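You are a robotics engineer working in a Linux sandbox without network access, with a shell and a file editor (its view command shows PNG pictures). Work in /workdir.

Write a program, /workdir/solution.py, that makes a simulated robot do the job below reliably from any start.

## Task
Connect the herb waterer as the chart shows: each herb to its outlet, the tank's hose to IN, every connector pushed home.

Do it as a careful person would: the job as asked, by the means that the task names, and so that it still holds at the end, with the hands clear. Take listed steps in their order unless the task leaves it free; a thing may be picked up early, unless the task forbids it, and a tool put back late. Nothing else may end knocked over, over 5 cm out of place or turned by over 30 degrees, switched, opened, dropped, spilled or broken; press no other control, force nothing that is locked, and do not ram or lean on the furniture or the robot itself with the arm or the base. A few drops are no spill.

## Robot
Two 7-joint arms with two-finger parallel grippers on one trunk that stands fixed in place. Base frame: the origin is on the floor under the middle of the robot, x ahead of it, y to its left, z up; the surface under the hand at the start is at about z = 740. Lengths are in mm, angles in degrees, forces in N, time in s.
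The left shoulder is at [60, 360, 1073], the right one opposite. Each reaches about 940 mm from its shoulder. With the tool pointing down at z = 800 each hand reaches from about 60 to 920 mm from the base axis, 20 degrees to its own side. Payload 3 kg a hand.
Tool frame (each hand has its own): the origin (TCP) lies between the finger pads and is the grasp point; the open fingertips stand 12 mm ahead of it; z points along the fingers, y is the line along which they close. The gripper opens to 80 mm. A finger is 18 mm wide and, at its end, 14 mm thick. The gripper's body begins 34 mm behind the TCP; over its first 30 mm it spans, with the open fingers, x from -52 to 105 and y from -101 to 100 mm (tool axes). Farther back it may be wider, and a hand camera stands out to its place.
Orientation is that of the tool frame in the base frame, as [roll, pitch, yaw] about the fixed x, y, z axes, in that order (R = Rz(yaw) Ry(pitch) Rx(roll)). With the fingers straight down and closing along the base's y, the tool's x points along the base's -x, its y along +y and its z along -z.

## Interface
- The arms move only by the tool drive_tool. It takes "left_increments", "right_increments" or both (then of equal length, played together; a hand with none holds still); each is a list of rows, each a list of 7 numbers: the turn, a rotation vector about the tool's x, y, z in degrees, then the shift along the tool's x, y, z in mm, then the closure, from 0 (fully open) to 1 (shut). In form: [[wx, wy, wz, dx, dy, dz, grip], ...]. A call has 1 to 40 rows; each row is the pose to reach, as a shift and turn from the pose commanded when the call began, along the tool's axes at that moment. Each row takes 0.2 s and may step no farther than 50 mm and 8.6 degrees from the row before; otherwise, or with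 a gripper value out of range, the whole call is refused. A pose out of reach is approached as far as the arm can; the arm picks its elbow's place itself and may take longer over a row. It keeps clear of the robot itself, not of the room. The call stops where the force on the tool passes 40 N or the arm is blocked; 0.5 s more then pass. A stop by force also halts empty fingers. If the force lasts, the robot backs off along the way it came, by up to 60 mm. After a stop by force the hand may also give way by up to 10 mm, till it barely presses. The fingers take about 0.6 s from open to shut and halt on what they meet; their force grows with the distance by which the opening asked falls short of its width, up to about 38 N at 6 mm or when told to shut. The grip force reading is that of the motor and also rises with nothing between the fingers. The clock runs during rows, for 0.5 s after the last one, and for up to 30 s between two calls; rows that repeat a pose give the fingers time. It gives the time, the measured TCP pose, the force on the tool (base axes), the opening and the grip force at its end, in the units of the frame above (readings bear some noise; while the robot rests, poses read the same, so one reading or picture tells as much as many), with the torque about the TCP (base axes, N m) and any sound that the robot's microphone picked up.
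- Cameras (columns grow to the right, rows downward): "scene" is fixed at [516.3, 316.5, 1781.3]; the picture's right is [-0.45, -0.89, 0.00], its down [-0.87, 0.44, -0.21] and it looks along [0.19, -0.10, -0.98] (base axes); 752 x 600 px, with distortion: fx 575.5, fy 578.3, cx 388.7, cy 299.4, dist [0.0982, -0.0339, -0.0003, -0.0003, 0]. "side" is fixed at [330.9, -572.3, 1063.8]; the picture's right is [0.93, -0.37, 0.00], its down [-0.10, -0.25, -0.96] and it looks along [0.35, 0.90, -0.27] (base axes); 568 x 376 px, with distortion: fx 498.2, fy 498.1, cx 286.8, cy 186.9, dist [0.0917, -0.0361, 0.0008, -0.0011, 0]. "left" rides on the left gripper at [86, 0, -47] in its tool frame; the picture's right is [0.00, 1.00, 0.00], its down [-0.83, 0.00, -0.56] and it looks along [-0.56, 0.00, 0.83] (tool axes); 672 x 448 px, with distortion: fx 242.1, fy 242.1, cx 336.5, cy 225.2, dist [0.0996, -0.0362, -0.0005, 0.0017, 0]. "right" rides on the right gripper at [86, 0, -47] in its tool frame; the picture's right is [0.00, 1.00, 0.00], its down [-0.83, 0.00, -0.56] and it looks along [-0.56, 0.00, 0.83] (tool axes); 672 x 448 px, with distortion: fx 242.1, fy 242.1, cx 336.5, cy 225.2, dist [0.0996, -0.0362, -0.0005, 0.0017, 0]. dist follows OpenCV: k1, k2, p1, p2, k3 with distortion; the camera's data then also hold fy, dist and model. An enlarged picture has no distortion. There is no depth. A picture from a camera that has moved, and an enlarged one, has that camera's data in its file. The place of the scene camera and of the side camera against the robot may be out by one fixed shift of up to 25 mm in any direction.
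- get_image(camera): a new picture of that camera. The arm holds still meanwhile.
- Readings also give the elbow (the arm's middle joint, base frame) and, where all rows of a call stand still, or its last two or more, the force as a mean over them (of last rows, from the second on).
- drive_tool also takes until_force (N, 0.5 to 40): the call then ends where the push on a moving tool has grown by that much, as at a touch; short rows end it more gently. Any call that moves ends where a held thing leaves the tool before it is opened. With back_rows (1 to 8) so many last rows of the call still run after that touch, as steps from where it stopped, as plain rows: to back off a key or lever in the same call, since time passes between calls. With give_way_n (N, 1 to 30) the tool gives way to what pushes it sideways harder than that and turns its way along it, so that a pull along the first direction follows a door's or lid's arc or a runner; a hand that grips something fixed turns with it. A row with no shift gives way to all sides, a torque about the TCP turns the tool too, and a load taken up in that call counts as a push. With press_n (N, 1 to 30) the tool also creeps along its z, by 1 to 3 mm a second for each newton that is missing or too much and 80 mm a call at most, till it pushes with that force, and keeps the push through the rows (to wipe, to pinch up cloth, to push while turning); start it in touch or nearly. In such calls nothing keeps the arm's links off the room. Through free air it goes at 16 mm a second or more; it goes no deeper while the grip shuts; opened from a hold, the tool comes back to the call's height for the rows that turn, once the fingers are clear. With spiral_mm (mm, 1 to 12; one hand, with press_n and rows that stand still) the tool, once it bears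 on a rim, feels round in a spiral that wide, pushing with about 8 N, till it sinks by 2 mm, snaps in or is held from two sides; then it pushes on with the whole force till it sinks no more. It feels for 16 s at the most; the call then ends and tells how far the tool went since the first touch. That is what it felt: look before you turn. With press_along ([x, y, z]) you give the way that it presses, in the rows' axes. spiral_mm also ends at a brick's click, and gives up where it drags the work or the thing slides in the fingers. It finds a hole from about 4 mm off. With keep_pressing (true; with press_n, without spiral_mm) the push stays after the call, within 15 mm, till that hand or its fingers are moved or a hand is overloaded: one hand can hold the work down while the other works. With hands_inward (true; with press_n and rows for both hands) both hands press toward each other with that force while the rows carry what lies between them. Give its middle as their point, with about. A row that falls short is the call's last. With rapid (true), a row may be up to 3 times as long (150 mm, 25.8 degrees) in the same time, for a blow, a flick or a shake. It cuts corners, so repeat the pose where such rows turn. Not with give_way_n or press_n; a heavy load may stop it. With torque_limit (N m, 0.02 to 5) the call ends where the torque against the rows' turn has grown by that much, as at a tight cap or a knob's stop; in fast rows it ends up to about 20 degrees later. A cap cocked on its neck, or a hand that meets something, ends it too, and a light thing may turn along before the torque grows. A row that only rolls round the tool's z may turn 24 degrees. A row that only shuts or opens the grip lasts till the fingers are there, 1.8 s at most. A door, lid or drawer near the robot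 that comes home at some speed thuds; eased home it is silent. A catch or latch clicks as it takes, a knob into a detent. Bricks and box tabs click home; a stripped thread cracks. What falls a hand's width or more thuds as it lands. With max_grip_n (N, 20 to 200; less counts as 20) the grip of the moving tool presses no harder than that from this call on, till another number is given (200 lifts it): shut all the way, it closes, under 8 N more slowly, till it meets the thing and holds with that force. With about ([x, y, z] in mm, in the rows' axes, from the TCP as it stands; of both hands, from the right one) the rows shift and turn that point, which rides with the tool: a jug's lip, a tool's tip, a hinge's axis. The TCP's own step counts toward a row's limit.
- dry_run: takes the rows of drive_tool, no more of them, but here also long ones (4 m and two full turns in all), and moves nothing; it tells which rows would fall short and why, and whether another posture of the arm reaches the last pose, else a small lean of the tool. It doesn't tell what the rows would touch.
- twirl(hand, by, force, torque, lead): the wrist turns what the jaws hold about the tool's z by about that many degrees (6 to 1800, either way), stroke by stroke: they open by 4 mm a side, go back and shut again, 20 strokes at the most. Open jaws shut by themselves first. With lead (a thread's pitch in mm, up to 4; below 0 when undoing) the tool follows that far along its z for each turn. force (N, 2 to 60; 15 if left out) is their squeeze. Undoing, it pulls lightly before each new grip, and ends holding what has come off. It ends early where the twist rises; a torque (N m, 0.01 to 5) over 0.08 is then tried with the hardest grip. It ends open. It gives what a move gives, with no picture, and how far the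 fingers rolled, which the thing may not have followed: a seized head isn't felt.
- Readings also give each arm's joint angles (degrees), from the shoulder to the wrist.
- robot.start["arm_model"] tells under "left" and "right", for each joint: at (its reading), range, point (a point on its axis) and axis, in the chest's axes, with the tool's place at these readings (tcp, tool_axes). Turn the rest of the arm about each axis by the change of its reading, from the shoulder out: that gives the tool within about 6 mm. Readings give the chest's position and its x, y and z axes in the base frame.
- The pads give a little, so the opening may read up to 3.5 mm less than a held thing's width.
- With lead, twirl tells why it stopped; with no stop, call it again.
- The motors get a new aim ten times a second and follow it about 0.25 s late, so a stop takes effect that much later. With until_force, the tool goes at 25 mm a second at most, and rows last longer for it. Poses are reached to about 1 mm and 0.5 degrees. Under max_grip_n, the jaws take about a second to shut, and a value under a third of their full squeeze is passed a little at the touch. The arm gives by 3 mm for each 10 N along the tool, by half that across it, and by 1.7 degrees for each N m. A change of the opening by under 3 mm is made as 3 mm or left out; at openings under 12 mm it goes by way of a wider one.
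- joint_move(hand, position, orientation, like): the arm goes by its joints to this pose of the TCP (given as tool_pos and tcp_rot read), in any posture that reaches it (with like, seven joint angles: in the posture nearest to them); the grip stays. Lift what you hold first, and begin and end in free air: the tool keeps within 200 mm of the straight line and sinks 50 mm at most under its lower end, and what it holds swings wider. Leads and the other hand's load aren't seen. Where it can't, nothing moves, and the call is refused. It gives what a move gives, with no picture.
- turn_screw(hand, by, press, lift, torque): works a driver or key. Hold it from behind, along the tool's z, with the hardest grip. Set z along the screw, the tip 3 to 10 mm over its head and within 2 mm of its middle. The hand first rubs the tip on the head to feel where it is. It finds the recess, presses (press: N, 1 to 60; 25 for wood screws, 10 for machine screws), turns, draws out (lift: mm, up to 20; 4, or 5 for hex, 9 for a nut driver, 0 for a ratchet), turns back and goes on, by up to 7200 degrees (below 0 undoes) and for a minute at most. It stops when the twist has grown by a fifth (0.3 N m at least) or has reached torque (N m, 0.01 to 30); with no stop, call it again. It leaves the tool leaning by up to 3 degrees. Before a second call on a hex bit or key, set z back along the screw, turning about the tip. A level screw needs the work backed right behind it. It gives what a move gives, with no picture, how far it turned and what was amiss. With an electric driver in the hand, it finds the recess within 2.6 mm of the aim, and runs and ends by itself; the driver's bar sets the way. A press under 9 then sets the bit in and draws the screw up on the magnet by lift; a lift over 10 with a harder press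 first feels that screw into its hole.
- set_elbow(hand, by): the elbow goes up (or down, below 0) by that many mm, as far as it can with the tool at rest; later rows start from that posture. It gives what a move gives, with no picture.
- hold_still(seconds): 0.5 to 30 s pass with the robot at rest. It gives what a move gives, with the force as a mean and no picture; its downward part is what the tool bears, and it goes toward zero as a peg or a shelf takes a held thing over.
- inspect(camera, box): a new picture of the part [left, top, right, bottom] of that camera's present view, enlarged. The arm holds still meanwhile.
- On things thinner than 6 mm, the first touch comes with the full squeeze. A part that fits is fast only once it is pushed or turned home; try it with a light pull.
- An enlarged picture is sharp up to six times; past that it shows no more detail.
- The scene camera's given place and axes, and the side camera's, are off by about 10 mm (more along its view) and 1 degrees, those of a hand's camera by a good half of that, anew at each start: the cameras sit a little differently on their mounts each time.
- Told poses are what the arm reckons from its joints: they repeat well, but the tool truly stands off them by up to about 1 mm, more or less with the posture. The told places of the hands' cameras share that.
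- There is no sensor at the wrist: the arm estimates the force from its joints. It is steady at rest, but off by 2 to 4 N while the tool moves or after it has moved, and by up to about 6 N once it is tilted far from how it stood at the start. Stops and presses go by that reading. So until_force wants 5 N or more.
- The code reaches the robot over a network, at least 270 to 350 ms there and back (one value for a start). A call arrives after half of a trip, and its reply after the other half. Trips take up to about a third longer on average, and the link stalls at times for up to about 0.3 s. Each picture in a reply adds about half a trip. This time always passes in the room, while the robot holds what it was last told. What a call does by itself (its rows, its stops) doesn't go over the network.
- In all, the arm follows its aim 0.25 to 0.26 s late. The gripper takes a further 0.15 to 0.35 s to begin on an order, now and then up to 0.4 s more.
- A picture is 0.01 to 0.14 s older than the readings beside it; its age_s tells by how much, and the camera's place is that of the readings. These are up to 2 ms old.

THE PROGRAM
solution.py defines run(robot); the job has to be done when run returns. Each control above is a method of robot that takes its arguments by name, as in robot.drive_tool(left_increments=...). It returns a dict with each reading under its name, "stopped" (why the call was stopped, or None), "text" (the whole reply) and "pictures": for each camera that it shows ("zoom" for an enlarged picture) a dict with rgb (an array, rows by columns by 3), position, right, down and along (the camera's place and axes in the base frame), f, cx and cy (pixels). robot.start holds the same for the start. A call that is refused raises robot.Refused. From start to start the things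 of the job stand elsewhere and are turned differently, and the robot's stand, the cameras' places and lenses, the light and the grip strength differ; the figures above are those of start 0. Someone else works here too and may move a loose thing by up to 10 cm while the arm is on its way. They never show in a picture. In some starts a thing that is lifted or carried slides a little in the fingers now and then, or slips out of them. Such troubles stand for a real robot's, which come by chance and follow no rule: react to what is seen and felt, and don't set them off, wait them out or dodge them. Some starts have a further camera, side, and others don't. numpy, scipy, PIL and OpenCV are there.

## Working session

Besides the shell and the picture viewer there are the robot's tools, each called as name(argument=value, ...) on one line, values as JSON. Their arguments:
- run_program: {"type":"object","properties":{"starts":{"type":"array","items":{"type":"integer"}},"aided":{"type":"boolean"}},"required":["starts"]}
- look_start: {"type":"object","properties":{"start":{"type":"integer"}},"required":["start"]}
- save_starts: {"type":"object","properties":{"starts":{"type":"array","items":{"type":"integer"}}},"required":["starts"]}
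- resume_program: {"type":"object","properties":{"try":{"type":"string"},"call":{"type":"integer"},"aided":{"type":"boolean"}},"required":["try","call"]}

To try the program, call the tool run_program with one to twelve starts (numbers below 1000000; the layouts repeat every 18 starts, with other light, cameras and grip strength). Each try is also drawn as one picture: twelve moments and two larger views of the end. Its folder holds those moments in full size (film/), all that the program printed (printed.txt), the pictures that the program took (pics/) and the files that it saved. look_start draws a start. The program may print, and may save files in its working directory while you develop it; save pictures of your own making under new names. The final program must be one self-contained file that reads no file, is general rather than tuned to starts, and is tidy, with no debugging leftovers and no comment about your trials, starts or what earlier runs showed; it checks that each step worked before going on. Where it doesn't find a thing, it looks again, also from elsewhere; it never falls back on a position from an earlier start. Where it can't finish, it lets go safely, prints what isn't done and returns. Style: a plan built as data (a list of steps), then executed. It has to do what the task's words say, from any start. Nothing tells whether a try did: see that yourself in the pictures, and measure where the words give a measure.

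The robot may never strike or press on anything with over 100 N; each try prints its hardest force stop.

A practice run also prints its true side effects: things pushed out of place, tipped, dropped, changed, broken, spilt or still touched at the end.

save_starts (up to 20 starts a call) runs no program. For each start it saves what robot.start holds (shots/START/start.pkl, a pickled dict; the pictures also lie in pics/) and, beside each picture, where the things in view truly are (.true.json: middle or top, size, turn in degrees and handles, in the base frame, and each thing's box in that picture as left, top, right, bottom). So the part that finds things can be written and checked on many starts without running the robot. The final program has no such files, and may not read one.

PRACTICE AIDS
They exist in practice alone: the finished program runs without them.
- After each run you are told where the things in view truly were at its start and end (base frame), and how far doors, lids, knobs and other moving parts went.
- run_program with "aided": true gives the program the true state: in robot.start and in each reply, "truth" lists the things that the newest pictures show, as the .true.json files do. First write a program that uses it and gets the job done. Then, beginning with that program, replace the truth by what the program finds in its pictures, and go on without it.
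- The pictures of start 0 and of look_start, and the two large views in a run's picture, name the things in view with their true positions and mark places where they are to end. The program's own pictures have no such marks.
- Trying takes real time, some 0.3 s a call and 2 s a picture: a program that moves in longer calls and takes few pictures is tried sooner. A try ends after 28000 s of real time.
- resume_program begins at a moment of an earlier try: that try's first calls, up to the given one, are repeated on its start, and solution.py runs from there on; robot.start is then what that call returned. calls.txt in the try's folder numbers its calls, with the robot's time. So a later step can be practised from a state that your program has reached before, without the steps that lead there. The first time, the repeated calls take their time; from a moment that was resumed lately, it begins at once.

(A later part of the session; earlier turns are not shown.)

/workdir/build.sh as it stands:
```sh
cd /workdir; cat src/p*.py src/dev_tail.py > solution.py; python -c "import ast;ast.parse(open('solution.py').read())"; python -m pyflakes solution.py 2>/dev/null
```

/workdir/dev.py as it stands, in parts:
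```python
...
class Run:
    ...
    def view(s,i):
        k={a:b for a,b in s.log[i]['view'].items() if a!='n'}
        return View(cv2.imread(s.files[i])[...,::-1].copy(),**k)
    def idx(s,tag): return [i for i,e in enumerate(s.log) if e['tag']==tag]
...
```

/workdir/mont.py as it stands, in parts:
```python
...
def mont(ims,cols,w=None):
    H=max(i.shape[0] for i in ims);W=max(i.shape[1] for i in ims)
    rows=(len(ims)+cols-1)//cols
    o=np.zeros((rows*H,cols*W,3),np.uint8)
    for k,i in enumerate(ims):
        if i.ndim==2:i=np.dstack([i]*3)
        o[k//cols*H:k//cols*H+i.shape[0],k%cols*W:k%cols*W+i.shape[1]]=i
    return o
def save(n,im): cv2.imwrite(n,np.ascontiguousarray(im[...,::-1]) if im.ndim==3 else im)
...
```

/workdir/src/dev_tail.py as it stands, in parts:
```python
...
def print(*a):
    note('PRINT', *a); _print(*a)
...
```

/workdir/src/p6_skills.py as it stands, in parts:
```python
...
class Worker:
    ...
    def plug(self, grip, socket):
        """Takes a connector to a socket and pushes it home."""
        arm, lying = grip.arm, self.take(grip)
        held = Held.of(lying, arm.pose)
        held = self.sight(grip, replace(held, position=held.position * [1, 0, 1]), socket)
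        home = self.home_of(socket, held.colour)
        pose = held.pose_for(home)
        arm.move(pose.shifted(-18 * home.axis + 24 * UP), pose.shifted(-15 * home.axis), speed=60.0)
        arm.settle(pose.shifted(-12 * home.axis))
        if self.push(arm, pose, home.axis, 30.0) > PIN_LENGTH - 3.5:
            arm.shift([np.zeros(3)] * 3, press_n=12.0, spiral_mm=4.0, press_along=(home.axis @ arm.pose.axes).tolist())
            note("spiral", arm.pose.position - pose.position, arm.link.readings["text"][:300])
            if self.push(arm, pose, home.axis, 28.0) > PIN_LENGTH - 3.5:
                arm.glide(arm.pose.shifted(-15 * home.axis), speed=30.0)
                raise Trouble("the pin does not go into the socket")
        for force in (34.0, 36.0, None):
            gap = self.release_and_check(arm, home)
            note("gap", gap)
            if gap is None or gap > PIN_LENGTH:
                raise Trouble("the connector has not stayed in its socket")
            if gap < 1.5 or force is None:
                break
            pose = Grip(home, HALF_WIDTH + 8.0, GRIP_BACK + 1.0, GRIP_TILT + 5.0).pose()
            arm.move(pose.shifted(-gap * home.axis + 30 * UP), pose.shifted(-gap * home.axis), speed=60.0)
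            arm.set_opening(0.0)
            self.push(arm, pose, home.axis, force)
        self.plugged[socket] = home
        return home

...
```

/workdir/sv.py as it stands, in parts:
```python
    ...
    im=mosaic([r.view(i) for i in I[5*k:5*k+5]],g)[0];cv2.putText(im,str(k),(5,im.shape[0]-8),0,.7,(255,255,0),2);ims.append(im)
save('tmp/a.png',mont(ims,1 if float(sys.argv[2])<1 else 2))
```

```bash
cd /workdir && cat src/p2_row.py src/p4_conn.py
```

```text
# ----------------------------------------------------------------- sockets

@dataclass
class Row:
    """The sockets, from left to right, on the common front of the pots and the waterer."""
    sockets: np.ndarray

    def __post_init__(self):
        self.middle = self.sockets.mean(axis=0)
        along = np.linalg.svd((self.sockets - self.middle)[:, :2], full_matrices=False)[2][0]
        self.left = np.append(along, 0.0) * np.sign(along[1])
        self.inward = np.cross(self.left, UP)
        self.yaw = bearing(self.inward)
        self.table = float(np.median(self.sockets[:, 2])) - SOCKET_HEIGHT

    def point(self, out, along, height):
        """The point so far out from the front, left of the row's middle and over the table."""
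        foot = np.append(self.middle[:2], self.table)
        return foot - out * self.inward + along * self.left + height * UP

    def measure(self, points):
        """The inverse of `point`."""
        return (np.asarray(points) - self.point(0, 0, 0)) @ np.array([-self.inward, self.left, UP]).T

    def front_at(self, along):
        """How far out the front really stands here: the boxes need not be quite in line."""
        outs, alongs, _ = self.measure(self.sockets[::-1]).T
        return np.interp(along, alongs, outs)


def spot_sockets(view):
    """Rough places of the dark discs that stand upright at the sockets' height."""
    value = cv2.GaussianBlur(view.rgb.max(axis=2), (0, 0), 0.7)
    surround = cv2.morphologyEx(value, cv2.MORPH_CLOSE, disc_kernel(view.focal[0] / 25))
    contours, _ = cv2.findContours((value < 0.55 * surround).astype(np.uint8), cv2.RETR_LIST, cv2.CHAIN_APPROX_NONE)
    level = (NOMINAL_TABLE + SOCKET_HEIGHT) * UP
    found = []
    for contour in contours:
        pixels = contour[:, 0].astype(float)
        if len(pixels) < 16 or view.rays(pixels)[:, 2].max() > -0.2:
            continue
        middle, (short, long), _ = cv2.fitEllipse(contour)
        if not abs(cv2.contourArea(contour) / max(np.pi * short * long / 4, 1.0) - 1) < 0.08:
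            continue
        place = view.on_plane(np.array(middle), level)
        rim = view.on_plane(pixels, place, heading(0.0))
        radii = np.linalg.norm(rim - place, axis=1)
        if 7.5 < radii.mean() < 11.5 and radii.std() < 1.8:
            found.append(place)
    return found


def longest_line(points):
    """Of these points those on the best-filled line across the robot's front, merged, left to right."""
    merged = []
    for point in points:
        if all(np.linalg.norm(point - other) > 20 for other in merged):
            merged.append(point)
    merged, best = np.array(merged).reshape(-1, 3), np.zeros((0, 3))
    for a in merged:
        for b in merged:
            if b[1] - a[1] > max(100.0, 1.5 * abs(b[0] - a[0])):
                near = np.abs((merged - a) @ np.cross(unit(b - a), UP)) < 10
                if near.sum() > len(best):
                    best = merged[near]
    return best[np.argsort(-best[:, 1])]


def measure_socket(view, row, guess, search=14.0, least_rim=0.85):
    """The middle of the socket near `guess`, on the plane of the front, or None if it is not in plain sight."""
    if not view.shows(guess, 8.0) or unit(guess - view.position) @ row.inward < 0.4:
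        return None
    reach, step = SOCKET_RADIUS + 4.0, 0.5
    half = reach + search
    grid = plane_grid(guess + half * (row.left + UP), -row.left, -UP, 2 * half + step, 2 * half + step, step)
    patch = view.resample(grid).max(axis=2).astype(np.float32)
    offsets = np.arange(-reach, reach + step / 2, step)
    template = (np.hypot(*np.meshgrid(offsets, offsets)) > SOCKET_RADIUS).astype(np.float32)
    _, match, _, (column, line) = cv2.minMaxLoc(cv2.matchTemplate(patch, template, cv2.TM_CCOEFF_NORMED))
    if match < 0.55:
        return None
    middle = grid[line + len(offsets) // 2, column + len(offsets) // 2]
    value = view.rgb.max(axis=2).astype(np.float32)
    spokes = ring(1.0, 48)
    radii = np.arange(6.5, 13.45, 0.1)
    for _ in range(2):
        points = middle + radii[None, :, None] * (spokes @ [row.left, UP])[:, None]
        profiles = sample(value, view.project(points))
        inner, outer = profiles[:, :12].mean(axis=1), profiles[:, -12:].mean(axis=1)
        rise = np.maximum(outer - inner, 1.0)
        edges = radii[-1] + 0.05 - 0.1 * np.clip((profiles - inner[:, None]) / rise[:, None], 0, 1).sum(axis=1)
        good = (rise > 0.6 * np.percentile(rise, 70)) & view.shows(points[:, -1])
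        terms = np.column_stack([np.ones(len(spokes)), spokes])
        for limit in (1.0, 0.6):
            if good.mean() < least_rim:
                return None
            circle = np.linalg.lstsq(terms[good], edges[good], rcond=None)[0]
            good &= np.abs(terms @ circle - edges) < limit
        middle = middle + circle[1:] @ [row.left, UP]
    return middle if good.mean() >= least_rim and abs(circle[0] - SOCKET_RADIUS) < 1.5 else None


def adjust_bundle(row, views):
    """Fits the sockets' places and the cameras' mounts to the views, a list for each hand."""
    hands = list(views)
    mounts, sockets = np.zeros((len(hands), 6)), row.sockets
    for _ in range(3):
        row, sightings = Row(sockets), []
        for hand, mount in enumerate(mounts):
            for view in views[hands[hand]]:
                mounted = view.remounted(mount)
                found = [(index, measure_socket(mounted, row, socket)) for index, socket in enumerate(sockets)]
                found = [(index, place) for index, place in found if place is not None]
                if found:
                    indices, places = zip(*found)
                    sightings.append((hand, view, list(indices), unit(np.array(places) - mounted.position) @ mounted.axes.T))

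        def errors(values, start=sockets, sightings=sightings):
            trial_mounts, trial = values[:mounts.size].reshape(-1, 6), values[mounts.size:].reshape(-1, 3)
            misses = [0.01 * (trial - start).ravel(), (trial_mounts * [0.02, 0.02, 0.02, 0.2, 0.2, 0.2]).ravel()]
            for hand, view, indices, rays in sightings:
                mounted = view.remounted(trial_mounts[hand])
                misses.append(np.cross((trial[indices] - mounted.position) @ mounted.axes.T, rays).ravel())
            return np.concatenate(misses)

        fit = least_squares(errors, np.concatenate([mounts.ravel(), sockets.ravel()]), loss="soft_l1", f_scale=0.5)
        mounts, sockets = fit.x[:mounts.size].reshape(-1, 6), fit.x[mounts.size:].reshape(-1, 3)
    counts = np.bincount([index for sighting in sightings for index in sighting[2]], minlength=len(sockets))
    fewest_views = min(sum(sighting[0] == hand for sighting in sightings) for hand in range(len(hands)))
    if counts.min() < 2 or fewest_views < 5 or np.sqrt(np.mean(fit.fun ** 2)) > 1.0:
        raise Trouble("the views of the sockets do not agree")
    return Row(sockets), dict(zip(hands, mounts))


def follow_box(row, box, free, views):
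    """The places of a box's sockets, after it may have slid a little, from views of the free ones."""
    sockets = row.sockets[box]
    rays = []
    for view, index in product(views, free):
        place = measure_socket(view, row, row.sockets[index], least_rim=0.65)
        if place is not None:
            rays.append((box.index(index), view.position, unit(place - view.position)))
    if not rays:
        raise Trouble("the socket is not in sight")
    middle = sockets.mean(axis=0)

    def moved(change):
        return Rotation.from_euler("z", change[3], degrees=True).apply(sockets - middle) + middle + change[:3]

    def misses(change):
        return np.concatenate([np.cross(moved(change)[index] - eye, ray) for index, eye, ray in rays]
                              + [change * [0.05, 0.02, 0.05, 0.1]])

    return moved(least_squares(misses, np.zeros(4), loss="soft_l1", f_scale=0.5).x)


# -------------------------------------------------------------- connectors

# A connector's outline as (place along its axis, half its width): an eight-sided body and a boot.
BODY = [(-13.8, 6.3), (-12.5, 7.5), (12.3, 7.5), (14.0, 6.7)]
BOOT = [(-22.0, 3.7), (-13.8, 4.5)]
FRONT, TAIL, PIN_LENGTH, HALF_WIDTH = 14.0, -22.0, 8.0, 7.5
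TUBE_RADIUS = 3.0


@dataclass(eq=False)
class Connector:
    """The pose of a connector: the middle of its body and the way its pin points."""
    colour: str
    position: np.ndarray
    yaw: float
    pitch: float = 0.0
    roll: float = 0.0

    @property
    def axis(self):
        return heading(self.yaw, self.pitch)

    def point(self, along):
        return self.position + along * self.axis

    def hulls(self):
        """The corners of the body and those of the boot."""
        turn = Rotation.from_euler("ZYX", [self.yaw, -self.pitch, self.roll + 22.5], degrees=True).as_matrix()
        octagon = ring(1 / np.cos(np.pi / 8), 8)
        return [self.position + np.vstack([np.column_stack([np.full(8, along), half * octagon])
                                           for along, half in part]) @ turn.T for part in (BODY, BOOT)]


def outlines(connector, view):
    """The convex outlines of body and boot in a picture, as corners and outward normals."""
    result = []
    for hull in connector.hulls():
        pixels = view.project(hull)
        corners = pixels[cv2.convexHull(pixels.astype(np.float32), returnPoints=False)[:, 0]]
        sides = np.roll(corners, -1, axis=0) - corners
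        result.append((corners, sides[:, ::-1] * [1, -1] / np.maximum(np.linalg.norm(sides, axis=1), 1e-9)[:, None]))
    return result


def outside_by(shapes, pixels):
    """How far pixels lie outside the outlines; below 0 inside."""
    return np.min([(pixels @ normals.T - (corners * normals).sum(axis=1)).max(axis=1)
                   for corners, normals in shapes], axis=0)


def find_edges(connector, view, tints, reach):
    """Where the colour really ends near the connector's outline, which of these places border on
    something dark that may hide it, and how many places were tried."""
    scale, shapes = view.scale_at(connector.position), outlines(connector, view)
    points, normals = [], []
    for corners, outward in shapes:
        for start, end, normal in zip(corners, np.roll(corners, -1, axis=0), outward):
            count = int(np.linalg.norm(end - start) / scale + 0.5)
            points += [start + (end - start) * (k + 0.5) / count for k in range(count)]
            normals += [normal] * count
    points, normals = np.array(points), np.array(normals)
    free = outside_by(shapes, points) > -0.1 * scale
    points, normals = points[free], normals[free]
    offsets = np.linspace(-reach, reach, 41) * scale
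    profiles = sample(tints, points[:, None] + offsets[None, :, None] * normals[:, None])
    ends = (profiles[:, :-1] > 0) & (profiles[:, 1:] <= 0)
    nearest = np.where(ends, np.abs(offsets[:-1]), np.inf).argmin(axis=1)
    each = np.arange(len(points))
    before, after = profiles[each, nearest], profiles[each, nearest + 1]
    shift = offsets[nearest] + (offsets[1] - offsets[0]) * before / np.maximum(before - after, 1e-6)
    edges = points + shift[:, None] * normals
    kept = ends.any(axis=1) & np.all((edges > 2) & (edges < view.size - 3), axis=1)
    if connector.colour == "blue":
        hose = view.project([connector.point(TAIL - back) for back in range(0, 12)])
        kept &= np.linalg.norm(edges[:, None] - hose, axis=2).min(axis=1) > (TUBE_RADIUS + 2.5) * scale
    value = view.rgb.max(axis=2)
    beyond = sample(value, edges + normals * max(scale, 2.5))
    within = np.median(sample(value, edges - normals * 1.5 * scale))
    return edges[kept], (beyond < 0.45 * within)[kept], len(points)


def fit_connector(guess, views, slack, reach=4.0):
    """The connector's pose that fits its outline in the views, and the part of the outline that
    agrees. `slack` tells how far it may be from the guess: along and across its axis, in height,
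    and in yaw, pitch and roll."""
    ahead = heading(guess.yaw)
    frame = np.array([ahead, np.cross(UP, ahead), UP])

    def moved(change):
        return Connector(guess.colour, guess.position + change[:3] @ frame,
                         *(np.array([guess.yaw, guess.pitch, guess.roll]) + change[3:]))

    views = [view for view in views if view.shows(guess.position)]
    if not views:
        return guess, 0.0
    tints = [tint(cv2.GaussianBlur(view.rgb, (0, 0), 0.7), guess.colour) for view in views]
    change, agreeing = np.zeros(6), 0.0
    for width in (reach, reach, 2.0, 1.5):
        found = [find_edges(moved(change), view, image, width) for view, image in zip(views, tints)]

        def misses(trial, found=found):
            parts = []
            for view, (edges, hidden, _) in zip(views, found):
                miss = outside_by(outlines(moved(trial), view), edges) / view.scale_at(guess.position)
                parts.append(np.where(hidden & (miss < 0), 0.15 * miss, miss))
            return np.concatenate(parts)

        change = least_squares(lambda trial: np.concatenate([misses(trial), 0.5 * trial / slack]), change,
                               loss="soft_l1", f_scale=0.3, x_scale=[1, 1, 1, 4, 4, 8], max_nfev=12).x
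        agreeing = np.sum(np.abs(misses(change)) < 0.8) / sum(tried for *_, tried in found)
    return moved(change), float(agreeing)


def gap_at_socket(view, home):
    """How far a connector stands off its socket, seen from above, or None if it is not in the socket.
    The gap shows as a wider band of the socket's dark disc over the connector's front edge."""
    socket, beside = home.point(FRONT), heading(home.yaw + 90)
    step = 0.1
    strip = view.resample(plane_grid(socket + 1.5 * beside + 17 * UP, -beside, -UP, 3, 34, step)).mean(axis=1)
    value = strip.max(axis=1)
    coloured = ndimage.minimum_filter1d(tint(strip, home.colour) > 0.05, 11, origin=-5)
    dark = value < (value[:15].mean() + value.min()) / 2
    if not coloured.any() or not dark[:coloured.argmax()].any():
        return None
    sight = socket - view.position
    band = (coloured.argmax() - dark.argmax()) * step
    return (band - SOCKET_RADIUS + BODY[-1][1]) * (sight @ home.axis) / -sight[2]
```

```bash
cd /workdir && cat src/p5_survey.py src/p5_trace.py src/p3_chart.py; sh build.sh
```

```text
# ------------------------------------------------------------------ survey

class Survey:
    """The table in front of the sockets as a map, 1 mm a pixel, made of views from one place."""

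    def __init__(self, views, row, plugged):
        self.views, self.row, self.eye = views, row, views[0].position
        self.grid = plane_grid(row.point(-20, 580, TUBE_RADIUS), -row.left, -row.inward, 1160, 380, 1.0)
        self.rgb, self.seen = mosaic(views, self.grid)
        self.dark, self.middles = tube_maps(self.rgb)
        out, along, _ = np.moveaxis(row.measure(self.grid), -1, 0)
        self.on_table = self.seen & (out > row.front_at(along) + 2)
        self.connectors = self.spot("green", plugged) + self.spot("blue", plugged)[:1]
        self.cords = (self.dark > 0.8) | (tint(self.rgb, "blue") > 0.1)
        for connector in self.connectors:
            self.cords &= (self.dark > 0.8) | (cv2.dilate(self.silhouette(connector), disc_kernel(2)) == 0)

    def cords_at(self, points):
        """How many of these points lie under a tube or the hose."""
        columns, lines = np.round(self.pixels(points)).astype(int).T
        return int(self.cords[np.clip(lines, 0, len(self.cords) - 1), np.clip(columns, 0, self.cords.shape[1] - 1)].sum())

    def pixels(self, points):
        """Where points appear in the map."""
        rays = np.asarray(points) - self.eye
        points = self.eye + rays * (self.grid[0, 0, 2] - self.eye[2]) / rays[..., 2:]
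        return (points - self.grid[0, 0]) @ np.array([-self.row.left, -self.row.inward]).T

    def points(self, pixels, height=TUBE_RADIUS):
        """The points so high over the table that appear at these pixels."""
        rays = self.grid[0, 0] + np.asarray(pixels) @ [-self.row.left, -self.row.inward] - self.eye
        return self.eye + rays * (self.row.table + height - self.eye[2]) / rays[..., 2:]

    def silhouette(self, connector, corner=(0, 0), shape=None):
        """The connector's shape in the map, or in the part of it with this corner and shape."""
        image = np.zeros(shape or self.seen.shape, np.uint8)
        for hull in connector.hulls():
            corners = np.round(16 * (self.pixels(hull) - corner)).astype(np.int32)
            cv2.fillConvexPoly(image, cv2.convexHull(corners), 1, shift=4)
        return image

    def spot(self, colour, plugged):
        """The loose connectors of a colour, the plainest first."""
        coloured = (tint(cv2.GaussianBlur(self.rgb, (0, 0), 0.7), colour) > 0) & self.on_table
        evidence = np.where(coloured, 1.0, np.where(self.dark > 0.5, 0.0, -1.0)).astype(np.float32)
        for connector in plugged:
            evidence[cv2.dilate(self.silhouette(connector), disc_kernel(4)) > 0] = 0.0
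        evidence, found = np.pad(evidence, 60, constant_values=-1.0), []
        crowding = cv2.blur((evidence > 0).astype(np.float32), (13, 13))
        while crowding.max() > 0.45 and len(found) < SOCKET_COUNT + 3:
            line, column = np.unravel_index(crowding.argmax(), crowding.shape)
            match, guess = self.best_template(colour, evidence[line - 60:line + 61, column - 60:column + 61],
                                              np.array([column, line]) - 60)
            crowding[line - 6:line + 7, column - 6:column + 7] = 0.0
            if match < 0.42:
                continue
            connector, agreeing = fit_connector(guess, self.sharpest(guess.position), [3, 3, 0.2, 8, 2, 3])
            connector = connector if agreeing > 0.35 else guess
            explained = np.pad(cv2.dilate(self.silhouette(connector), disc_kernel(1)), 60) > 0
            evidence[explained], crowding[explained] = -0.3, 0.0
            found.append((match, connector))
        return [connector for _, connector in sorted(found, key=lambda entry: -entry[0])]

    def best_template(self, colour, evidence, pixel):
        """The lying connector that best explains the evidence round a pixel of the map, and how well."""
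        best = (-1.0, None)
        for yaw in range(0, 360, 10):
            trial = Connector(colour, self.points(pixel, HALF_WIDTH), yaw)
            body = self.silhouette(trial, pixel - 42, (85, 85))
            template = ((1.25 * body - 0.25 * cv2.dilate(body, disc_kernel(2))) / body.sum()).astype(np.float32)
            _, match, _, place = cv2.minMaxLoc(cv2.matchTemplate(evidence, template, cv2.TM_CCORR))
            trial.position = self.points(pixel + np.array(place) - 18, HALF_WIDTH)
            if colour == "green":
                behind, ahead = (sample(self.dark, self.pixels([trial.point(way * along) for along in range(25, 36)]))
                                 for way in (-1, 1))
                match += 0.12 * (behind.mean() - ahead.mean())
            if match > best[0]:
                best = (match, trial)
        return best

    def sharpest(self, point):
        """The best view of a point, in a list; an empty one if there is none."""
        views = [view for view in self.views if view.shows(point, 30 * view.scale_at(point))]
        return sorted(views, key=lambda view: view.focal[0])[-1:]


def tube_maps(rgb):
    """How much each pixel looks like black tube, and like the sheen along its middle, from 0 to 1."""
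    smooth = cv2.GaussianBlur(rgb, (0, 0), 0.7)
    value = smooth.max(axis=2)
    surround = cv2.blur(cv2.morphologyEx(value, cv2.MORPH_CLOSE, disc_kernel(16)), (9, 9)).astype(np.float32)
    dark = np.clip((0.5 - value / (surround + 1)) / 0.22, 0.0, 1.0).astype(np.float32)
    inside = np.minimum(cv2.GaussianBlur(dark, (0, 0), 1.3) / 0.85, 1.0)
    ridge = cv2.morphologyEx(smooth[..., 2], cv2.MORPH_TOPHAT, disc_kernel(2)) / (0.03 * surround + 1)
    return dark, inside * (0.9 + 0.1 * np.minimum(ridge, 1.0))


# ------------------------------------------------------------------- tubes

TUBE_LENGTH = 554.0
STRIDE = 5.0
TURNS = np.radians([0, -3, 3, -7, 7, -12, 12, -19, 19, -28, 28])
NO_PATH = 90.0


def follow_tube(survey, start, goals, likeness):
    """For each goal the cost and the points of the likeliest tube from the start's boot to the goal's.
    A beam search: it pays for leaving the black, for bending and for missing the tube's known length."""
    raised = start.position[2] - survey.row.table - TUBE_RADIUS
    falling_for = 20.0 + 2.8 * raised
    places = start.point(TAIL)[None, :2] + np.outer([0, -1.5, 1.5], heading(start.yaw + 90)[:2])
    ways, costs = np.full(3, np.radians(start.yaw + 180)), np.zeros(3)
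    history, best = [], [(NO_PATH, None)] * len(goals)
    height = raised
    for count in range(1, int((TUBE_LENGTH + 45) / STRIDE)):
        lower = raised * (0.5 + 0.5 * np.cos(np.pi * min(count * STRIDE / falling_for, 1.0)))
        stride, height = np.sqrt(STRIDE ** 2 - (height - lower) ** 2), lower
        parents = np.repeat(np.arange(len(ways)), len(TURNS))
        turns = np.tile(TURNS, len(ways))
        ways = ways[parents] + turns
        steps = stride * np.column_stack([np.cos(ways), np.sin(ways)])
        points = np.column_stack([places[parents] + steps, np.full(len(ways), survey.row.table + TUBE_RADIUS + height)])
        halfway = points - np.column_stack([steps / 2, np.zeros(len(ways))])
        black = sample(likeness, survey.pixels(np.stack([halfway, points]))).mean(axis=0)
        costs = costs[parents] + 2.5 * (1 - black) + 5.0 * turns ** 2
        order = np.argsort(costs)
        cells = np.round(np.column_stack([points[order, :2] / 1.5, ways[order] / 0.1])).astype(np.int64)
        kept = order[np.sort(np.unique(cells @ [1 << 32, 1 << 16, 1], return_index=True)[1])[:700]]
        kept = kept[costs[kept] < costs[kept[0]] + 25]
        places, ways, costs = points[kept, :2], ways[kept], costs[kept]
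        history.append((points[kept], parents[kept]))
        if count * STRIDE < TUBE_LENGTH - 50:
            continue
        for index, goal in enumerate(goals):
            gaps = goal.point(TAIL)[:2] - places
            ahead, beside = gaps @ goal.axis[:2], gaps @ heading(goal.yaw + 90)[:2]
            totals = (costs + (beside / 3) ** 2 + (np.maximum(np.abs(ahead) - 4, 0) / 2) ** 2
                      + (wrap(np.degrees(ways) - goal.yaw) / 20) ** 2
                      + ((count * STRIDE + ahead - TUBE_LENGTH) / (4.0 + 0.2 * raised)) ** 2)
            if totals.min() < best[index][0]:
                best[index] = (totals.min(), path_to(totals.argmin(), history))
    return best


def path_to(state, history):
    path = []
    for points, parents in reversed(history):
        path.append(points[state])
        state = parents[state]
    return np.array(path[::-1])


@dataclass
class Tube:
    """Two connectors that seem joined, how sure that is, and the tube's points from the first on."""
    ends: tuple
    sureness: float
    path: np.ndarray

    def other_end(self, end):
        return self.ends[self.ends[0] is end]

    def path_from(self, end):
        return self.path if end is self.ends[0] else self.path[::-1]


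def pairings(indices):
    """All ways to pair an even number of indices."""
    if not indices:
        return [[]]
    first, rest = indices[0], indices[1:]
    return [[(first, other)] + more for other in rest for more in pairings([k for k in rest if k != other])]


def recognise(earlier, present):
    """For each earlier connector the index of the present one that it is, and how sure that is."""
    def unlikeness(a, b):
        moved = np.linalg.norm(a.position - b.position) / 4 + abs(wrap(a.yaw - b.yaw)) / 12
        return 4.0 * np.log1p(moved ** 2)

    costs = np.array([[unlikeness(a, b) for b in present] + [40.0] * len(earlier) for a in earlier])
    rows, columns = linear_sum_assignment(costs)
    known = {}
    for index, match in zip(rows, columns):
        if match < len(present):
            barred = costs.copy()
            barred[index, match] = 1e3
            known[earlier[index]] = match, barred[linear_sum_assignment(barred)].sum() - costs[rows, columns].sum()
    return known


def find_tubes(survey, ends, earlier_tubes):
    """Pairs the ends by the tubes that are seen now, and by which of them were joined before."""
    likeness = survey.middles.copy()
    for connector in survey.connectors:
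        likeness = np.maximum(likeness, np.float32(0.6) * cv2.dilate(survey.silhouette(connector), disc_kernel(2)))
    count = len(ends) + len(ends) % 2
    costs, paths = np.full((count, count), NO_PATH), {}
    for a, start in enumerate(ends[:-1]):
        for b, (cost, path) in enumerate(follow_tube(survey, start, ends[a + 1:], likeness), a + 1):
            costs[a, b], paths[a, b] = cost, np.zeros((0, 3)) if path is None else path
    known = recognise([end for tube in earlier_tubes for end in tube.ends], ends) if earlier_tubes else {}
    for tube in earlier_tubes:
        if all(end in known for end in tube.ends):
            (a, sure_of_a), (b, sure_of_b) = sorted(known[end] for end in tube.ends)
            costs[a, b] -= min(tube.sureness, sure_of_a, sure_of_b, 30.0)
    ways = np.array(pairings(list(range(count))))
    totals = costs[ways[..., 0], ways[..., 1]].sum(axis=1)
    tubes = []
    for a, b in ways[totals.argmin()]:
        if b < len(ends):
            without = totals[~np.all(ways == (a, b), axis=2).any(axis=1)]
            tubes.append(Tube((ends[a], ends[b]), without.min(initial=totals.min() + NO_PATH) - totals.min(), paths[a, b]))
    return tubes


# ------------------------------------------------------------------- chart

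def tint(rgb, colour):
    """How green or blue each pixel is: above 0 on a thing of that colour."""
    red, green, blue = np.moveaxis(rgb.astype(np.float32), -1, 0)
    if colour == "green":
        return (green - np.maximum(red, blue)) / (green + 40) - 0.06
    return (blue - np.maximum(red, 0.9 * green)) / (blue + 40) - 0.2


def words_in(strip, focus):
    """The words in a strip that holds one line of print, left to right, each as its middle column and
    its shape. The slice `focus` tells columns where print is sure to be."""
    grey = cv2.GaussianBlur(strip[..., 1].astype(np.float32), (0, 0), 0.8)
    ink = np.abs(grey - np.median(grey[:, focus]))
    level = 0.5 * np.percentile(ink[len(ink) // 4:-len(ink) // 4, focus], 97)
    _, parts, boxes, _ = cv2.connectedComponentsWithStats((ink > level).astype(np.uint8))
    letters = [part for part, (_, top, _, height, _) in enumerate(boxes)
               if top > 0 and top + height < len(ink) and height > 0.2 * len(ink)]
    if not letters:
        raise Trouble("a line of print is not legible")
    inked = np.isin(parts, letters)
    columns = np.flatnonzero(inked.any(axis=0))
    words = []
    for word in np.split(columns, np.flatnonzero(np.diff(columns) > 0.36 * np.median(boxes[letters, 3])) + 1):
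        lines = np.flatnonzero(inked[:, word].any(axis=1))
        shape = np.minimum(ink, 2 * level)[lines[0]:lines[-1] + 1, word[0]:word[-1] + 1]
        shape = cv2.GaussianBlur(cv2.resize(shape, (72, 24), interpolation=cv2.INTER_AREA), (0, 0), 1.3).ravel()
        words.append((word.mean(), unit(shape - shape.mean())))
    return words


def word_near(strip, column):
    words = words_in(strip, slice(max(column - 40, 0), column + 40))
    return min(words, key=lambda word: abs(word[0] - column))[1]


def read_label(views, row, socket):
    """The shape of the word over a socket."""
    grid = plane_grid(socket + 50 * row.left + 38 * UP, -row.left, -UP, 100, 29, 0.4)
    view = max(views, key=lambda view: view.shows(grid[::8, ::8]).mean())
    return word_near(view.resample(grid), grid.shape[1] // 2)


def chart_symbols(rgb):
    """The ends of the chart's tube symbols, two green blocks joined by a black line, top to bottom."""
    _, _, boxes, middles = cv2.connectedComponentsWithStats((tint(rgb, "green") > 0.1).astype(np.uint8))
    blocks = [(middle, width) for (_, _, width, height, area), middle in zip(boxes[1:], middles[1:])
              if area > max(20, 0.7 * width * height)]
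    value = rgb.max(axis=2)
    pairs = []
    for left, width in blocks:
        for right, _ in blocks:
            if 3 * width < right[0] - left[0] < 7 * width and abs(right[1] - left[1]) < 0.3 * width:
                across = np.linspace(left, right, 9)[2:-2, None] + np.outer(np.linspace(-0.4, 0.4, 15), [0, width])
                profile = sample(value, across)
                if np.all(profile.min(axis=1) < 0.7 * profile.max(axis=1)):
                    pairs.append([left, right])
    return np.array(sorted(pairs, key=lambda pair: pair[0][1]))


def chart_words(view):
    """The shapes of the words that the chart joins: (herb, outlet) for each tube, and the hose's inlet."""
    rgb = cv2.rotate(view.rgb, cv2.ROTATE_180)
    symbols = chart_symbols(rgb)
    if 2 * len(symbols) + 1 != SOCKET_COUNT:
        raise Trouble("the chart is not in plain sight")
    pitch, left, right = 72, 340, 512
    ideal = np.array([[(column, pitch * (line + 1.5)) for column in (left, right)] for line in range(len(symbols))])
    warp, _ = cv2.findHomography(symbols.reshape(-1, 2), ideal.reshape(-1, 2))
    sheet = cv2.warpPerspective(rgb, warp, (right + 320, pitch * (len(symbols) + 3)), borderMode=cv2.BORDER_REPLICATE)
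    blue = (tint(sheet[:, right - 12:right + 12], "blue") > 0).mean(axis=1) > 0.7
    if not blue.any():
        raise Trouble("the chart's line for the hose is not in plain sight")

    def strip(middle):
        return sheet[max(int(middle) - pitch // 2, 0):int(middle) + pitch // 2]

    tubes = [(word_near(strip(middle)[:, :left - 30], left - 190),
              words_in(strip(middle)[:, right + 30:], slice(20, 180))[-1][1]) for middle in ideal[:, 0, 1]]
    return tubes, word_near(strip(np.median(np.flatnonzero(blue)))[:, right + 30:], 50)


def read_chart(chart_view, label_views, row):
    """The sockets that the chart joins: (pot, outlet) for each tube, and the hose's inlet."""
    tubes, inlet = chart_words(chart_view)
    words = np.array([word for pair in tubes for word in pair] + [inlet])
    likeness = words @ np.array([read_label(label_views, row, socket) for socket in row.sockets]).T
    _, sockets = linear_sum_assignment(likeness, maximize=True)
    if np.any(sockets != likeness.argmax(axis=1)) or likeness.max(axis=1).min() < 0.55:
        raise Trouble("the chart's words do not match the labels")
    return [tuple(pair) for pair in sockets[:-1].reshape(-1, 2).tolist()], int(sockets[-1])
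```

run_program(starts=[0], aided=true)

```text
start 0: the program ran to its end; ended at 958 s after 499 calls; force stops 0; side effects: none; picture: runs/015_start0/film.png
truly, at the start (base frame, mm): black tube middle [531.0, 295.0, 743.0]; green connector middle [526.0, 592.0, 748.0], turned 169.0 degrees; green connector middle [536.0, -2.0, 748.0], turned 177.0 degrees; black tube middle [590.0, 303.0, 745.0]; green connector middle [615.0, 595.0, 748.0], turned -1.0 degrees; green connector middle [576.0, 9.0, 748.0], turned -158.0 degrees; black tube middle [601.0, 196.0, 743.0]; green connector middle [662.0, 485.0, 748.0], turned 122.0 degrees; green connector middle [571.0, -98.0, 748.0], turned 154.0 degrees; black tube middle [641.0, 144.0, 743.0]; green connector middle [668.0, 439.0, 748.0], turned 160.0 degrees; green connector middle [614.0, -152.0, 748.0], turned 170.0 degrees; black tube middle [673.0, 249.0, 743.0]; green connector middle [707.0, 544.0, 748.0], turned 153.0 degrees; green connector middle [642.0, -46.0, 748.0], turned 163.0 degrees; blue hose middle [717.0, -43.0, 745.0]
truly, at the end (base frame, mm): black tube middle [622.0, 314.0, 759.0]; green connector middle [768.0, 385.0, 780.0], turned -25.0 degrees; green connector middle [767.0, 300.0, 780.0], turned 163.0 degrees; black tube middle [625.0, 128.0, 755.0]; green connector middle [768.0, 186.0, 780.0], turned 31.0 degrees; green connector middle [767.0, 14.0, 780.0], turned -113.0 degrees; black tube middle [637.0, 327.0, 757.0]; green connector middle [768.0, 485.0, 780.0], turned -36.0 degrees; green connector middle [768.0, 148.0, 780.0], turned 178.0 degrees; black tube middle [642.0, 107.0, 756.0]; green connector middle [768.0, 262.0, 780.0],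 turned -73.0 degrees; green connector middle [767.0, -85.0, 779.0], turned 160.0 degrees; black tube middle [650.0, 376.0, 755.0]; green connector middle [768.0, 585.0, 780.0], turned -27.0 degrees; green connector middle [764.0, 224.0, 779.0], turned -167.0 degrees; blue hose middle [686.0, -56.0, 752.0]
pot 5 to outlet 2 (from the left): the fingers came down on something
pot 1 to outlet 3 (from the left): the connector has not stayed in its socket
pot 1 to outlet 3 (from the left): the connector is not in sight
pot 1 to outlet 3 (from the left): the connector is not in sight
pot 1 to outlet 3 (from the left): the connector is not in sight
pot 1 to outlet 3 (from the left): the connector is not in sight
pot 1 to outlet 3 (from the left): the connector is not in sight
Not done: pot 1 to outlet 3 (from the left) did not work
```

```bash
cd /workdir && cat runs/015_start0/events.txt
```

```text
[50 p28 t80] MOVE the tank's hose t 8 [ 54.1 -53.3   7.5] 87 [90, 90, 90, 90, 90] 11
[50 p28 t80] rake [ 38.8 -57.3  19.5] left
[61 p33 t107] MOVE the tank's hose t 8 [134.2 -56.2   7.5] 97 [90, 90, 90, 90, 90] 11
[65 p35 t125] close [137.3 -56.4   7.9] 97.65 0.44 0.80
[69 p35 t133] gripped left [136.5 -63.6  20.3] [97.9 28.3 -0.2] F[-0.9 -0.7  1.2] o14.0
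[75 p38 t143] held [ 1.7  0.4 -0.3] 0.71 -1.80 0.04 0.66 box [ 0.6  0.1 -0.1] 0.12
[79 p38 t156] push 30.00 [ 2.5 -0.6  0. ] -1.00 [-3.1  0.4 -0.8] [-0.1  0.2 -0.1]
[83 p39 t162] gap -0.50
[90 p44 t168] MOVE pot 3 to outlet 1 2 [252.8 354.    7.5] 91 [90, 90, 90, 90, 90] 10
[94 p46 t185] close [255.  354.8   7.8] 90.96 -0.15 0.92
[98 p46 t192] gripped left [255.1 346.   15.3] [91.3 28.2  0.2] F[-1.9 -0.2  0.3] o14.2
[104 p49 t202] held [ 2.   0.6 -0.6] 0.26 0.24 -0.05 0.76 box [-0.5  0.1  0.3] -0.30
[108 p49 t216] push 30.00 [ 3.9 -0.3 -0.5] -0.56 [-6.4  0.4  0.6] [-0.1 -0.2 -0.2]
[112 p50 t222] gap -3.03
[119 p55 t228] MOVE pot 3 to outlet 1 3 [ 233.1 -299.2    7.5] 282 [46, 90, 46, 61, 90] 9
[123 p57 t245] close [ 234.5 -301.4    7.3] 282.22 -0.34 0.92
[126 p57 t252] gripped left [ 236.3 -294.2   20.6] [-77.9  28.4   0. ] F[0.1 0.7 0.3] o13.8
[132 p60 t261] held [0.1 0.6 0.7] 0.02 2.02 0.16 0.85 box [ 0.  -0.2  0.2] 0.04
[136 p60 t276] push 30.00 [ 6.9  0.5 -0.3] -1.08 [-5.8 -1.8  1.5] [ 0.1 -0.1  0. ]
[140 p61 t282] gap -3.13
[147 p66 t287] MOVE pot 4 to outlet 4 9 [ 201.4 -227.8    7.6] 258 [90, 90, 90, 90] 8
[151 p68 t305] close [ 203.4 -228.5    8. ] 259.71 -1.56 0.91
[155 p68 t312] gripped left [ 202.  -221.4   20.3] [-99.9  28.4  -0.1] F[-0.2 -0.1  0.1] o14.1
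[161 p71 t322] held [ 1.9  0.6 -0.4] 0.31 -0.01 0.14 0.70 box [ 0.5 -0.7  0.1] -0.44
[165 p71 t336] push 30.00 [ 4.6 -0.2 -0.2] -0.51 [ 0.5 -0.4 -1.9] [-0.2 -0.1 -0.1]
[169 p72 t342] gap -3.05
[176 p77 t348] MOVE pot 4 to outlet 4 6 [180.7 250.9   7.5] 87 [55, 90, 56, 55] 7
[180 p79 t364] close [183.5 252.7   7.3] 86.95 0.52 0.92
[183 p79 t370] gripped left [183.8 243.6  15.5] [87.3 28.  -0.1] F[-1.9  0.1  1. ] o14.2
[189 p82 t380] held [ 0.1  0.7 -0.1] 0.07 -0.09 0.22 0.81 box [ 0.8  0.4 -0.2] -0.20
[193 p82 t393] push 30.00 [ 1.7 -0.2 -0.1] -0.49 [-4.9  1.8  0.1] [-0.1 -0.   0. ]
[197 p83 t400] gap -1.25
[204 p88 t405] MOVE pot 2 to outlet 5 1 [116.8 248.1   7.5] 71 [90, 90, 90] 6
[208 p90 t418] close [119.1 248.6   7.9] 71.33 0.47 0.93
[212 p90 t426] gripped left [122.4 240.5  16.3] [71.3 28.4  0.3] F[-2.   0.1  1.4] o14.2
[218 p93 t435] held [ 1.7  0.6 -0.6] 0.19 0.18 0.07 0.72 box [ 0.6 -0.2 -0. ] 0.63
[222 p93 t448] push 30.00 [ 2.5  0.4 -0.2] -0.72 [-1.4  0.9  2.3] [-0.2  0.1 -0. ]
[226 p94 t454] gap -3.16
[233 p99 t460] MOVE pot 2 to outlet 5 7 [ 198.5 -235.9    7.5] 266 [45, 45, 90] 5
[237 p101 t475] close [ 200.  -237.3    7.6] 265.84 -0.76 0.74
[241 p101 t483] gripped left [ 199.3 -229.9   21.3] [-94.1  28.1  -0.2] F[-0.3 -0.2  0.3] o13.8
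[247 p104 t492] held [0.1 1.  0.1] 0.08 -0.17 0.24 0.86 box [-0.3 -0.4  0.2] 0.05
[251 p104 t507] push 30.00 [ 7.4  0.3 -0.4] -0.77 [-6.6  1.8  0.2] [-0.1  0.1 -0.1]
[255 p105 t514] gap 7.13
[258 p105 t523] push 34.00 [-6.  -0.2 -0.3] -0.70 [-4.6  0.7 -0.2] [-0.1 -0.1  0. ]
[262 p106 t529] gap 5.57
[265 p106 t539] push 36.00 [-4.5 -0.5  0.2] -1.00 [-6.2  0.2  1.7] [-0.1 -0.1  0. ]
[269 p107 t546] gap 7.05
[276 p112 t551] MOVE pot 5 to outlet 2 10 [ 164.4 -386.7    7.5] 265 [90, 90] 4
[281 p114 t567] close [ 165.3 -385.2    9.3] 264.06 -2.39 0.91
[285 p114 t575] gripped right [ 164.1 -377.6   22.2] [-95.7  28.3   0. ] F[1.7 1.  0.6] o13.8
[291 p117 t584] held [ 0.3  0.3 -0.1] -0.09 0.87 0.11 0.83 box [1.6 0.6 0.3] 0.30
[295 p117 t598] push 30.00 [ 2.7  0.3 -0.7] -0.53 [-0.1  0.8 -1.2] [0.  0.1 0.2]
[299 p118 t604] gap 0.47
[306 p123 t611] MOVE pot 5 to outlet 2 4 [116.8 150.6   7.5] 73 [90, 90] 3
[306 p123 t611] rake [117.9 112.9  15.8] left
[317 p128 t633] MOVE pot 5 to outlet 2 4 [148.8 152.6   7.5] 77 [90, 90] 3
[321 p130 t645] close [151.3 153.7   7.5] 78.59 1.85 0.81
[324 p130 t651] PRINT pot 5 to outlet 2 (from the left): the fingers came down on something
[333 p135 t661] MOVE pot 5 to outlet 2 4 [148.3 151.7   7.5] 79 [90, 90] 3
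[333 p135 t661] relay True left 15.70 -3.00 180.00 False [147.7 154.7  15.7] [165.  140.    7.5] 78.83
[337 p137 t674] close [149.8 151.3   7. ] 79.44 -0.86 0.74
[341 p137 t682] gripped left [149.1 154.   16. ] [-100.6   19.8    0. ] F[-1.6 -0.4  0.4] o14.2
[352 p142 t698] MOVE pot 5 to outlet 2 4 [161.  144.4   7.6] 79 [90, 90] 3
[356 p144 t709] close [163.5 145.2   7.4] 79.36 0.55 0.92
[360 p144 t717] gripped left [164.8 136.   15.3] [79.7 28.2  0.2] F[-2.6 -0.7  0.7] o14.2
[366 p147 t726] held [0.1 0.7 0.1] 0.12 -0.09 0.15 0.81 box [ 0.8  0.5 -0.2] 0.20
[370 p147 t739] push 30.00 [0.8 0.1 0. ] -0.29 [-5.5  0.   1.7] [-0.  -0.2 -0.1]
[374 p148 t745] gap 7.28
[377 p148 t755] push 34.00 [-6.  -0.4  0.1] -0.60 [-6.9 -3.   3.3] [ 0.  -0.1 -0.2]
[381 p149 t761] gap 5.69
[384 p149 t772] push 36.00 [-1.8 -0.6 -0.9] -0.70 [-7.  -0.8  0.1] [ 0.2  0.1 -0.1]
[388 p150 t778] gap 5.40
[395 p155 t784] MOVE pot 1 to outlet 3 0 [ 71.6 305.4   7.5] 83 [90] 2
[395 p155 t784] rake [ 56.6 301.4  19.5] left
[406 p160 t806] MOVE pot 1 to outlet 3 0 [139.8 309.    7.5] 102 [90] 2
[410 p162 t817] close [142.2 309.3   7.6] 101.76 -0.22 0.92
[413 p162 t823] gripped left [140.7 300.7  15.6] [101.9  28.1  -0.1] F[-1.7 -0.5  0.9] o14.2
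[419 p165 t833] held [ 0.5  0.6 -0.4] 0.33 1.21 0.38 0.68 box [ 0.1 -0.1  0.2] -0.02
[422 p165 t845] push 30.00 [ 2.1  0.4 -0.6] -0.49 [-2.3  0.4 -0.2] [-0.1 -0.1 -0.2]
[426 p166 t850] gap -1.02
[433 p171 t857] MOVE pot 1 to outlet 3 5 [ 142.2 -133.     7.6] 276 [90] 1
[437 p173 t868] close [ 143.5 -134.9    7.3] 275.68 -0.14 0.92
[441 p173 t875] gripped left [ 143.8 -127.9   21.1] [-84.3  28.    0. ] F[-2.  -0.8  0.7] o13.8
[447 p176 t885] held [0.  0.8 0.3] 0.24 -0.70 0.06 0.86 box [-0.   0.1 -0.1] 0.00
[451 p176 t899] push 30.00 [ 6.3 -0.3 -1.9] -0.40 [-6.6  0.5 -1. ] [-0.3 -0.1 -0.2]
[455 p177 t906] gap 13.65
[455 p177 t906] PRINT pot 1 to outlet 3 (from the left): the connector has not stayed in its socket
[464 p182 t914] PRINT pot 1 to outlet 3 (from the left): the connector is not in sight
[472 p187 t923] PRINT pot 1 to outlet 3 (from the left): the connector is not in sight
[480 p192 t931] PRINT pot 1 to outlet 3 (from the left): the connector is not in sight
[488 p197 t940] PRINT pot 1 to outlet 3 (from the left): the connector is not in sight
[496 p202 t948] PRINT pot 1 to outlet 3 (from the left): the connector is not in sight
[498 p202 t955] PRINT Not done: pot 1 to outlet 3 (from the left) did not work
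```

View /workdir/runs/015_start0/film.png

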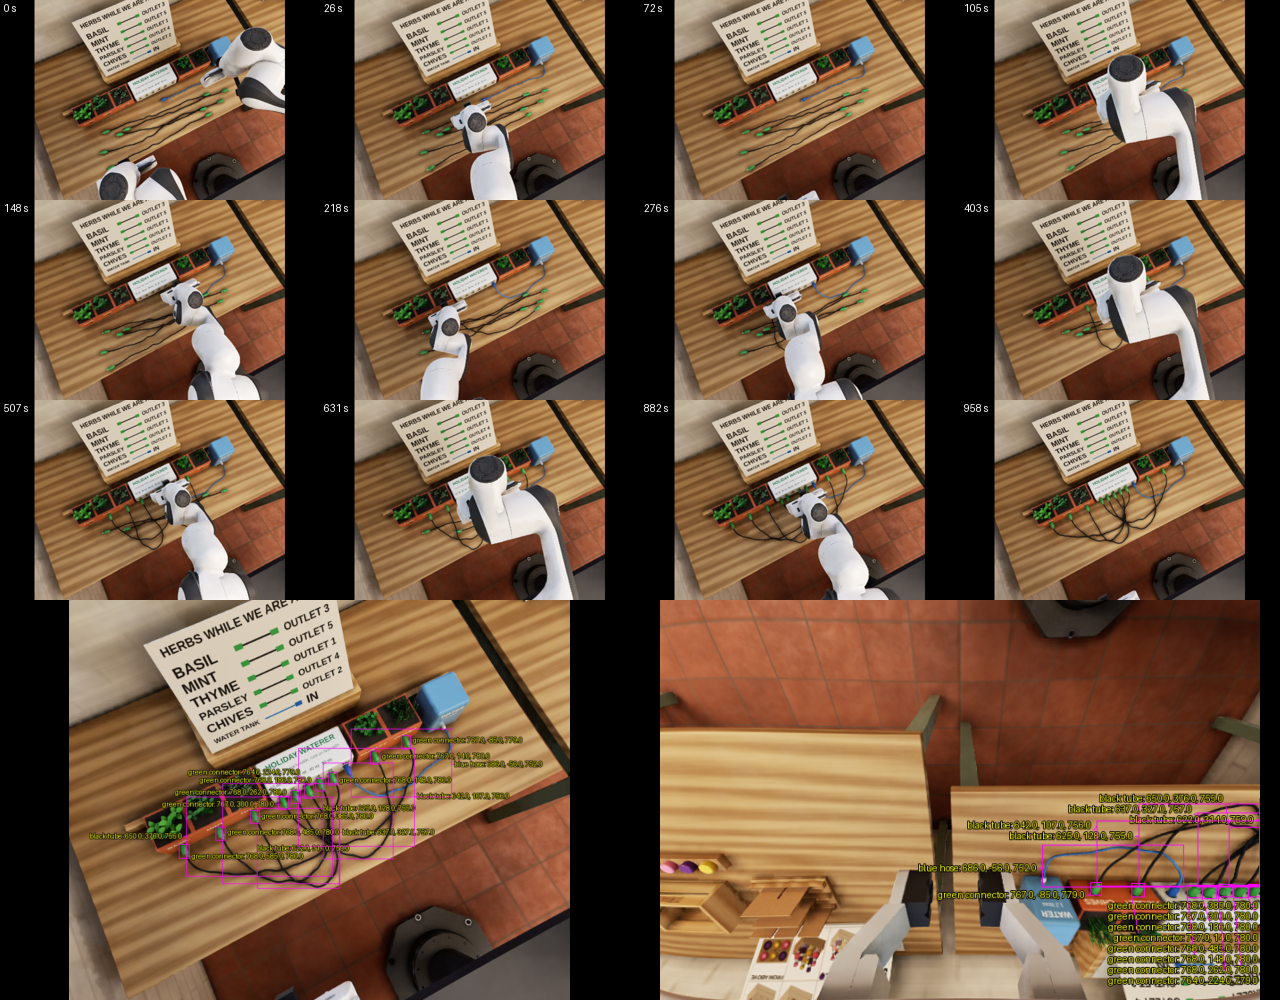

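```bash
cd /workdir && cat mont.py && cat > t1.py <<'E'
from dev import *
r=Run('015_start0')
I=r.idx('release_and_check')
ims=[]
for i in I:
    v=r.view(i); im=cv2.rotate(v.rgb,cv2.ROTATE_180); im=cv2.resize(im,(420,280),interpolation=cv2.INTER_AREA)
    cv2.putText(im,str(i+1),(5,20),0,.7,(255,255,0),2); ims.append(im)
    tr=r.log[i]['truth']
    print(i+1, r.log[i]['pose'], [ (t['middle']) for t in tr if 'green' in t.get('name','')] if tr else None)
save('tmp/a.png',mont(ims,4))
E
python t1.py
```

```text
import pickle,cv2,numpy as np,sys
def load(s): return pickle.load(open(f'shots/{s}/start.pkl','rb'))
def mont(ims,cols,w=None):
    H=max(i.shape[0] for i in ims);W=max(i.shape[1] for i in ims)
    rows=(len(ims)+cols-1)//cols
    o=np.zeros((rows*H,cols*W,3),np.uint8)
    for k,i in enumerate(ims):
        if i.ndim==2:i=np.dstack([i]*3)
        o[k//cols*H:k//cols*H+i.shape[0],k%cols*W:k%cols*W+i.shape[1]]=i
    return o
def save(n,im): cv2.imwrite(n,np.ascontiguousarray(im[...,::-1]) if im.ndim==3 else im)
if __name__=='__main__':
    for g in range(3):
        ims=[]
        for s in range(g*6,g*6+6):
            im=load(s)['pictures']['scene']['rgb'].copy();cv2.putText(im,str(s),(10,30),0,1,(255,0,0),2);ims.append(im)
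        save(f'tmp/scene{g}.png',mont(ims,3))
    for s in range(18):
        d=load(s);print(s,d['left_tool_pos'],d['right_tool_pos'],d['left_tcp_rot'],d['right_tcp_rot'],d['chest position'],list(d['pictures']),d['pictures']['scene']['position'],d['pictures']['scene']['rgb'].shape,d['pictures']['scene']['f'],d['pictures']['left']['rgb'].shape,d['pictures']['left']['f'])Traceback (most recent call last):
  File "/workdir/t1.py", line 9, in <module>
    print(i+1, r.log[i]['pose'], [ (t['middle']) for t in tr if 'green' in t.get('name','')] if tr else None)
                                    ~^^^^^^^^^^
KeyError: 'middle'
```

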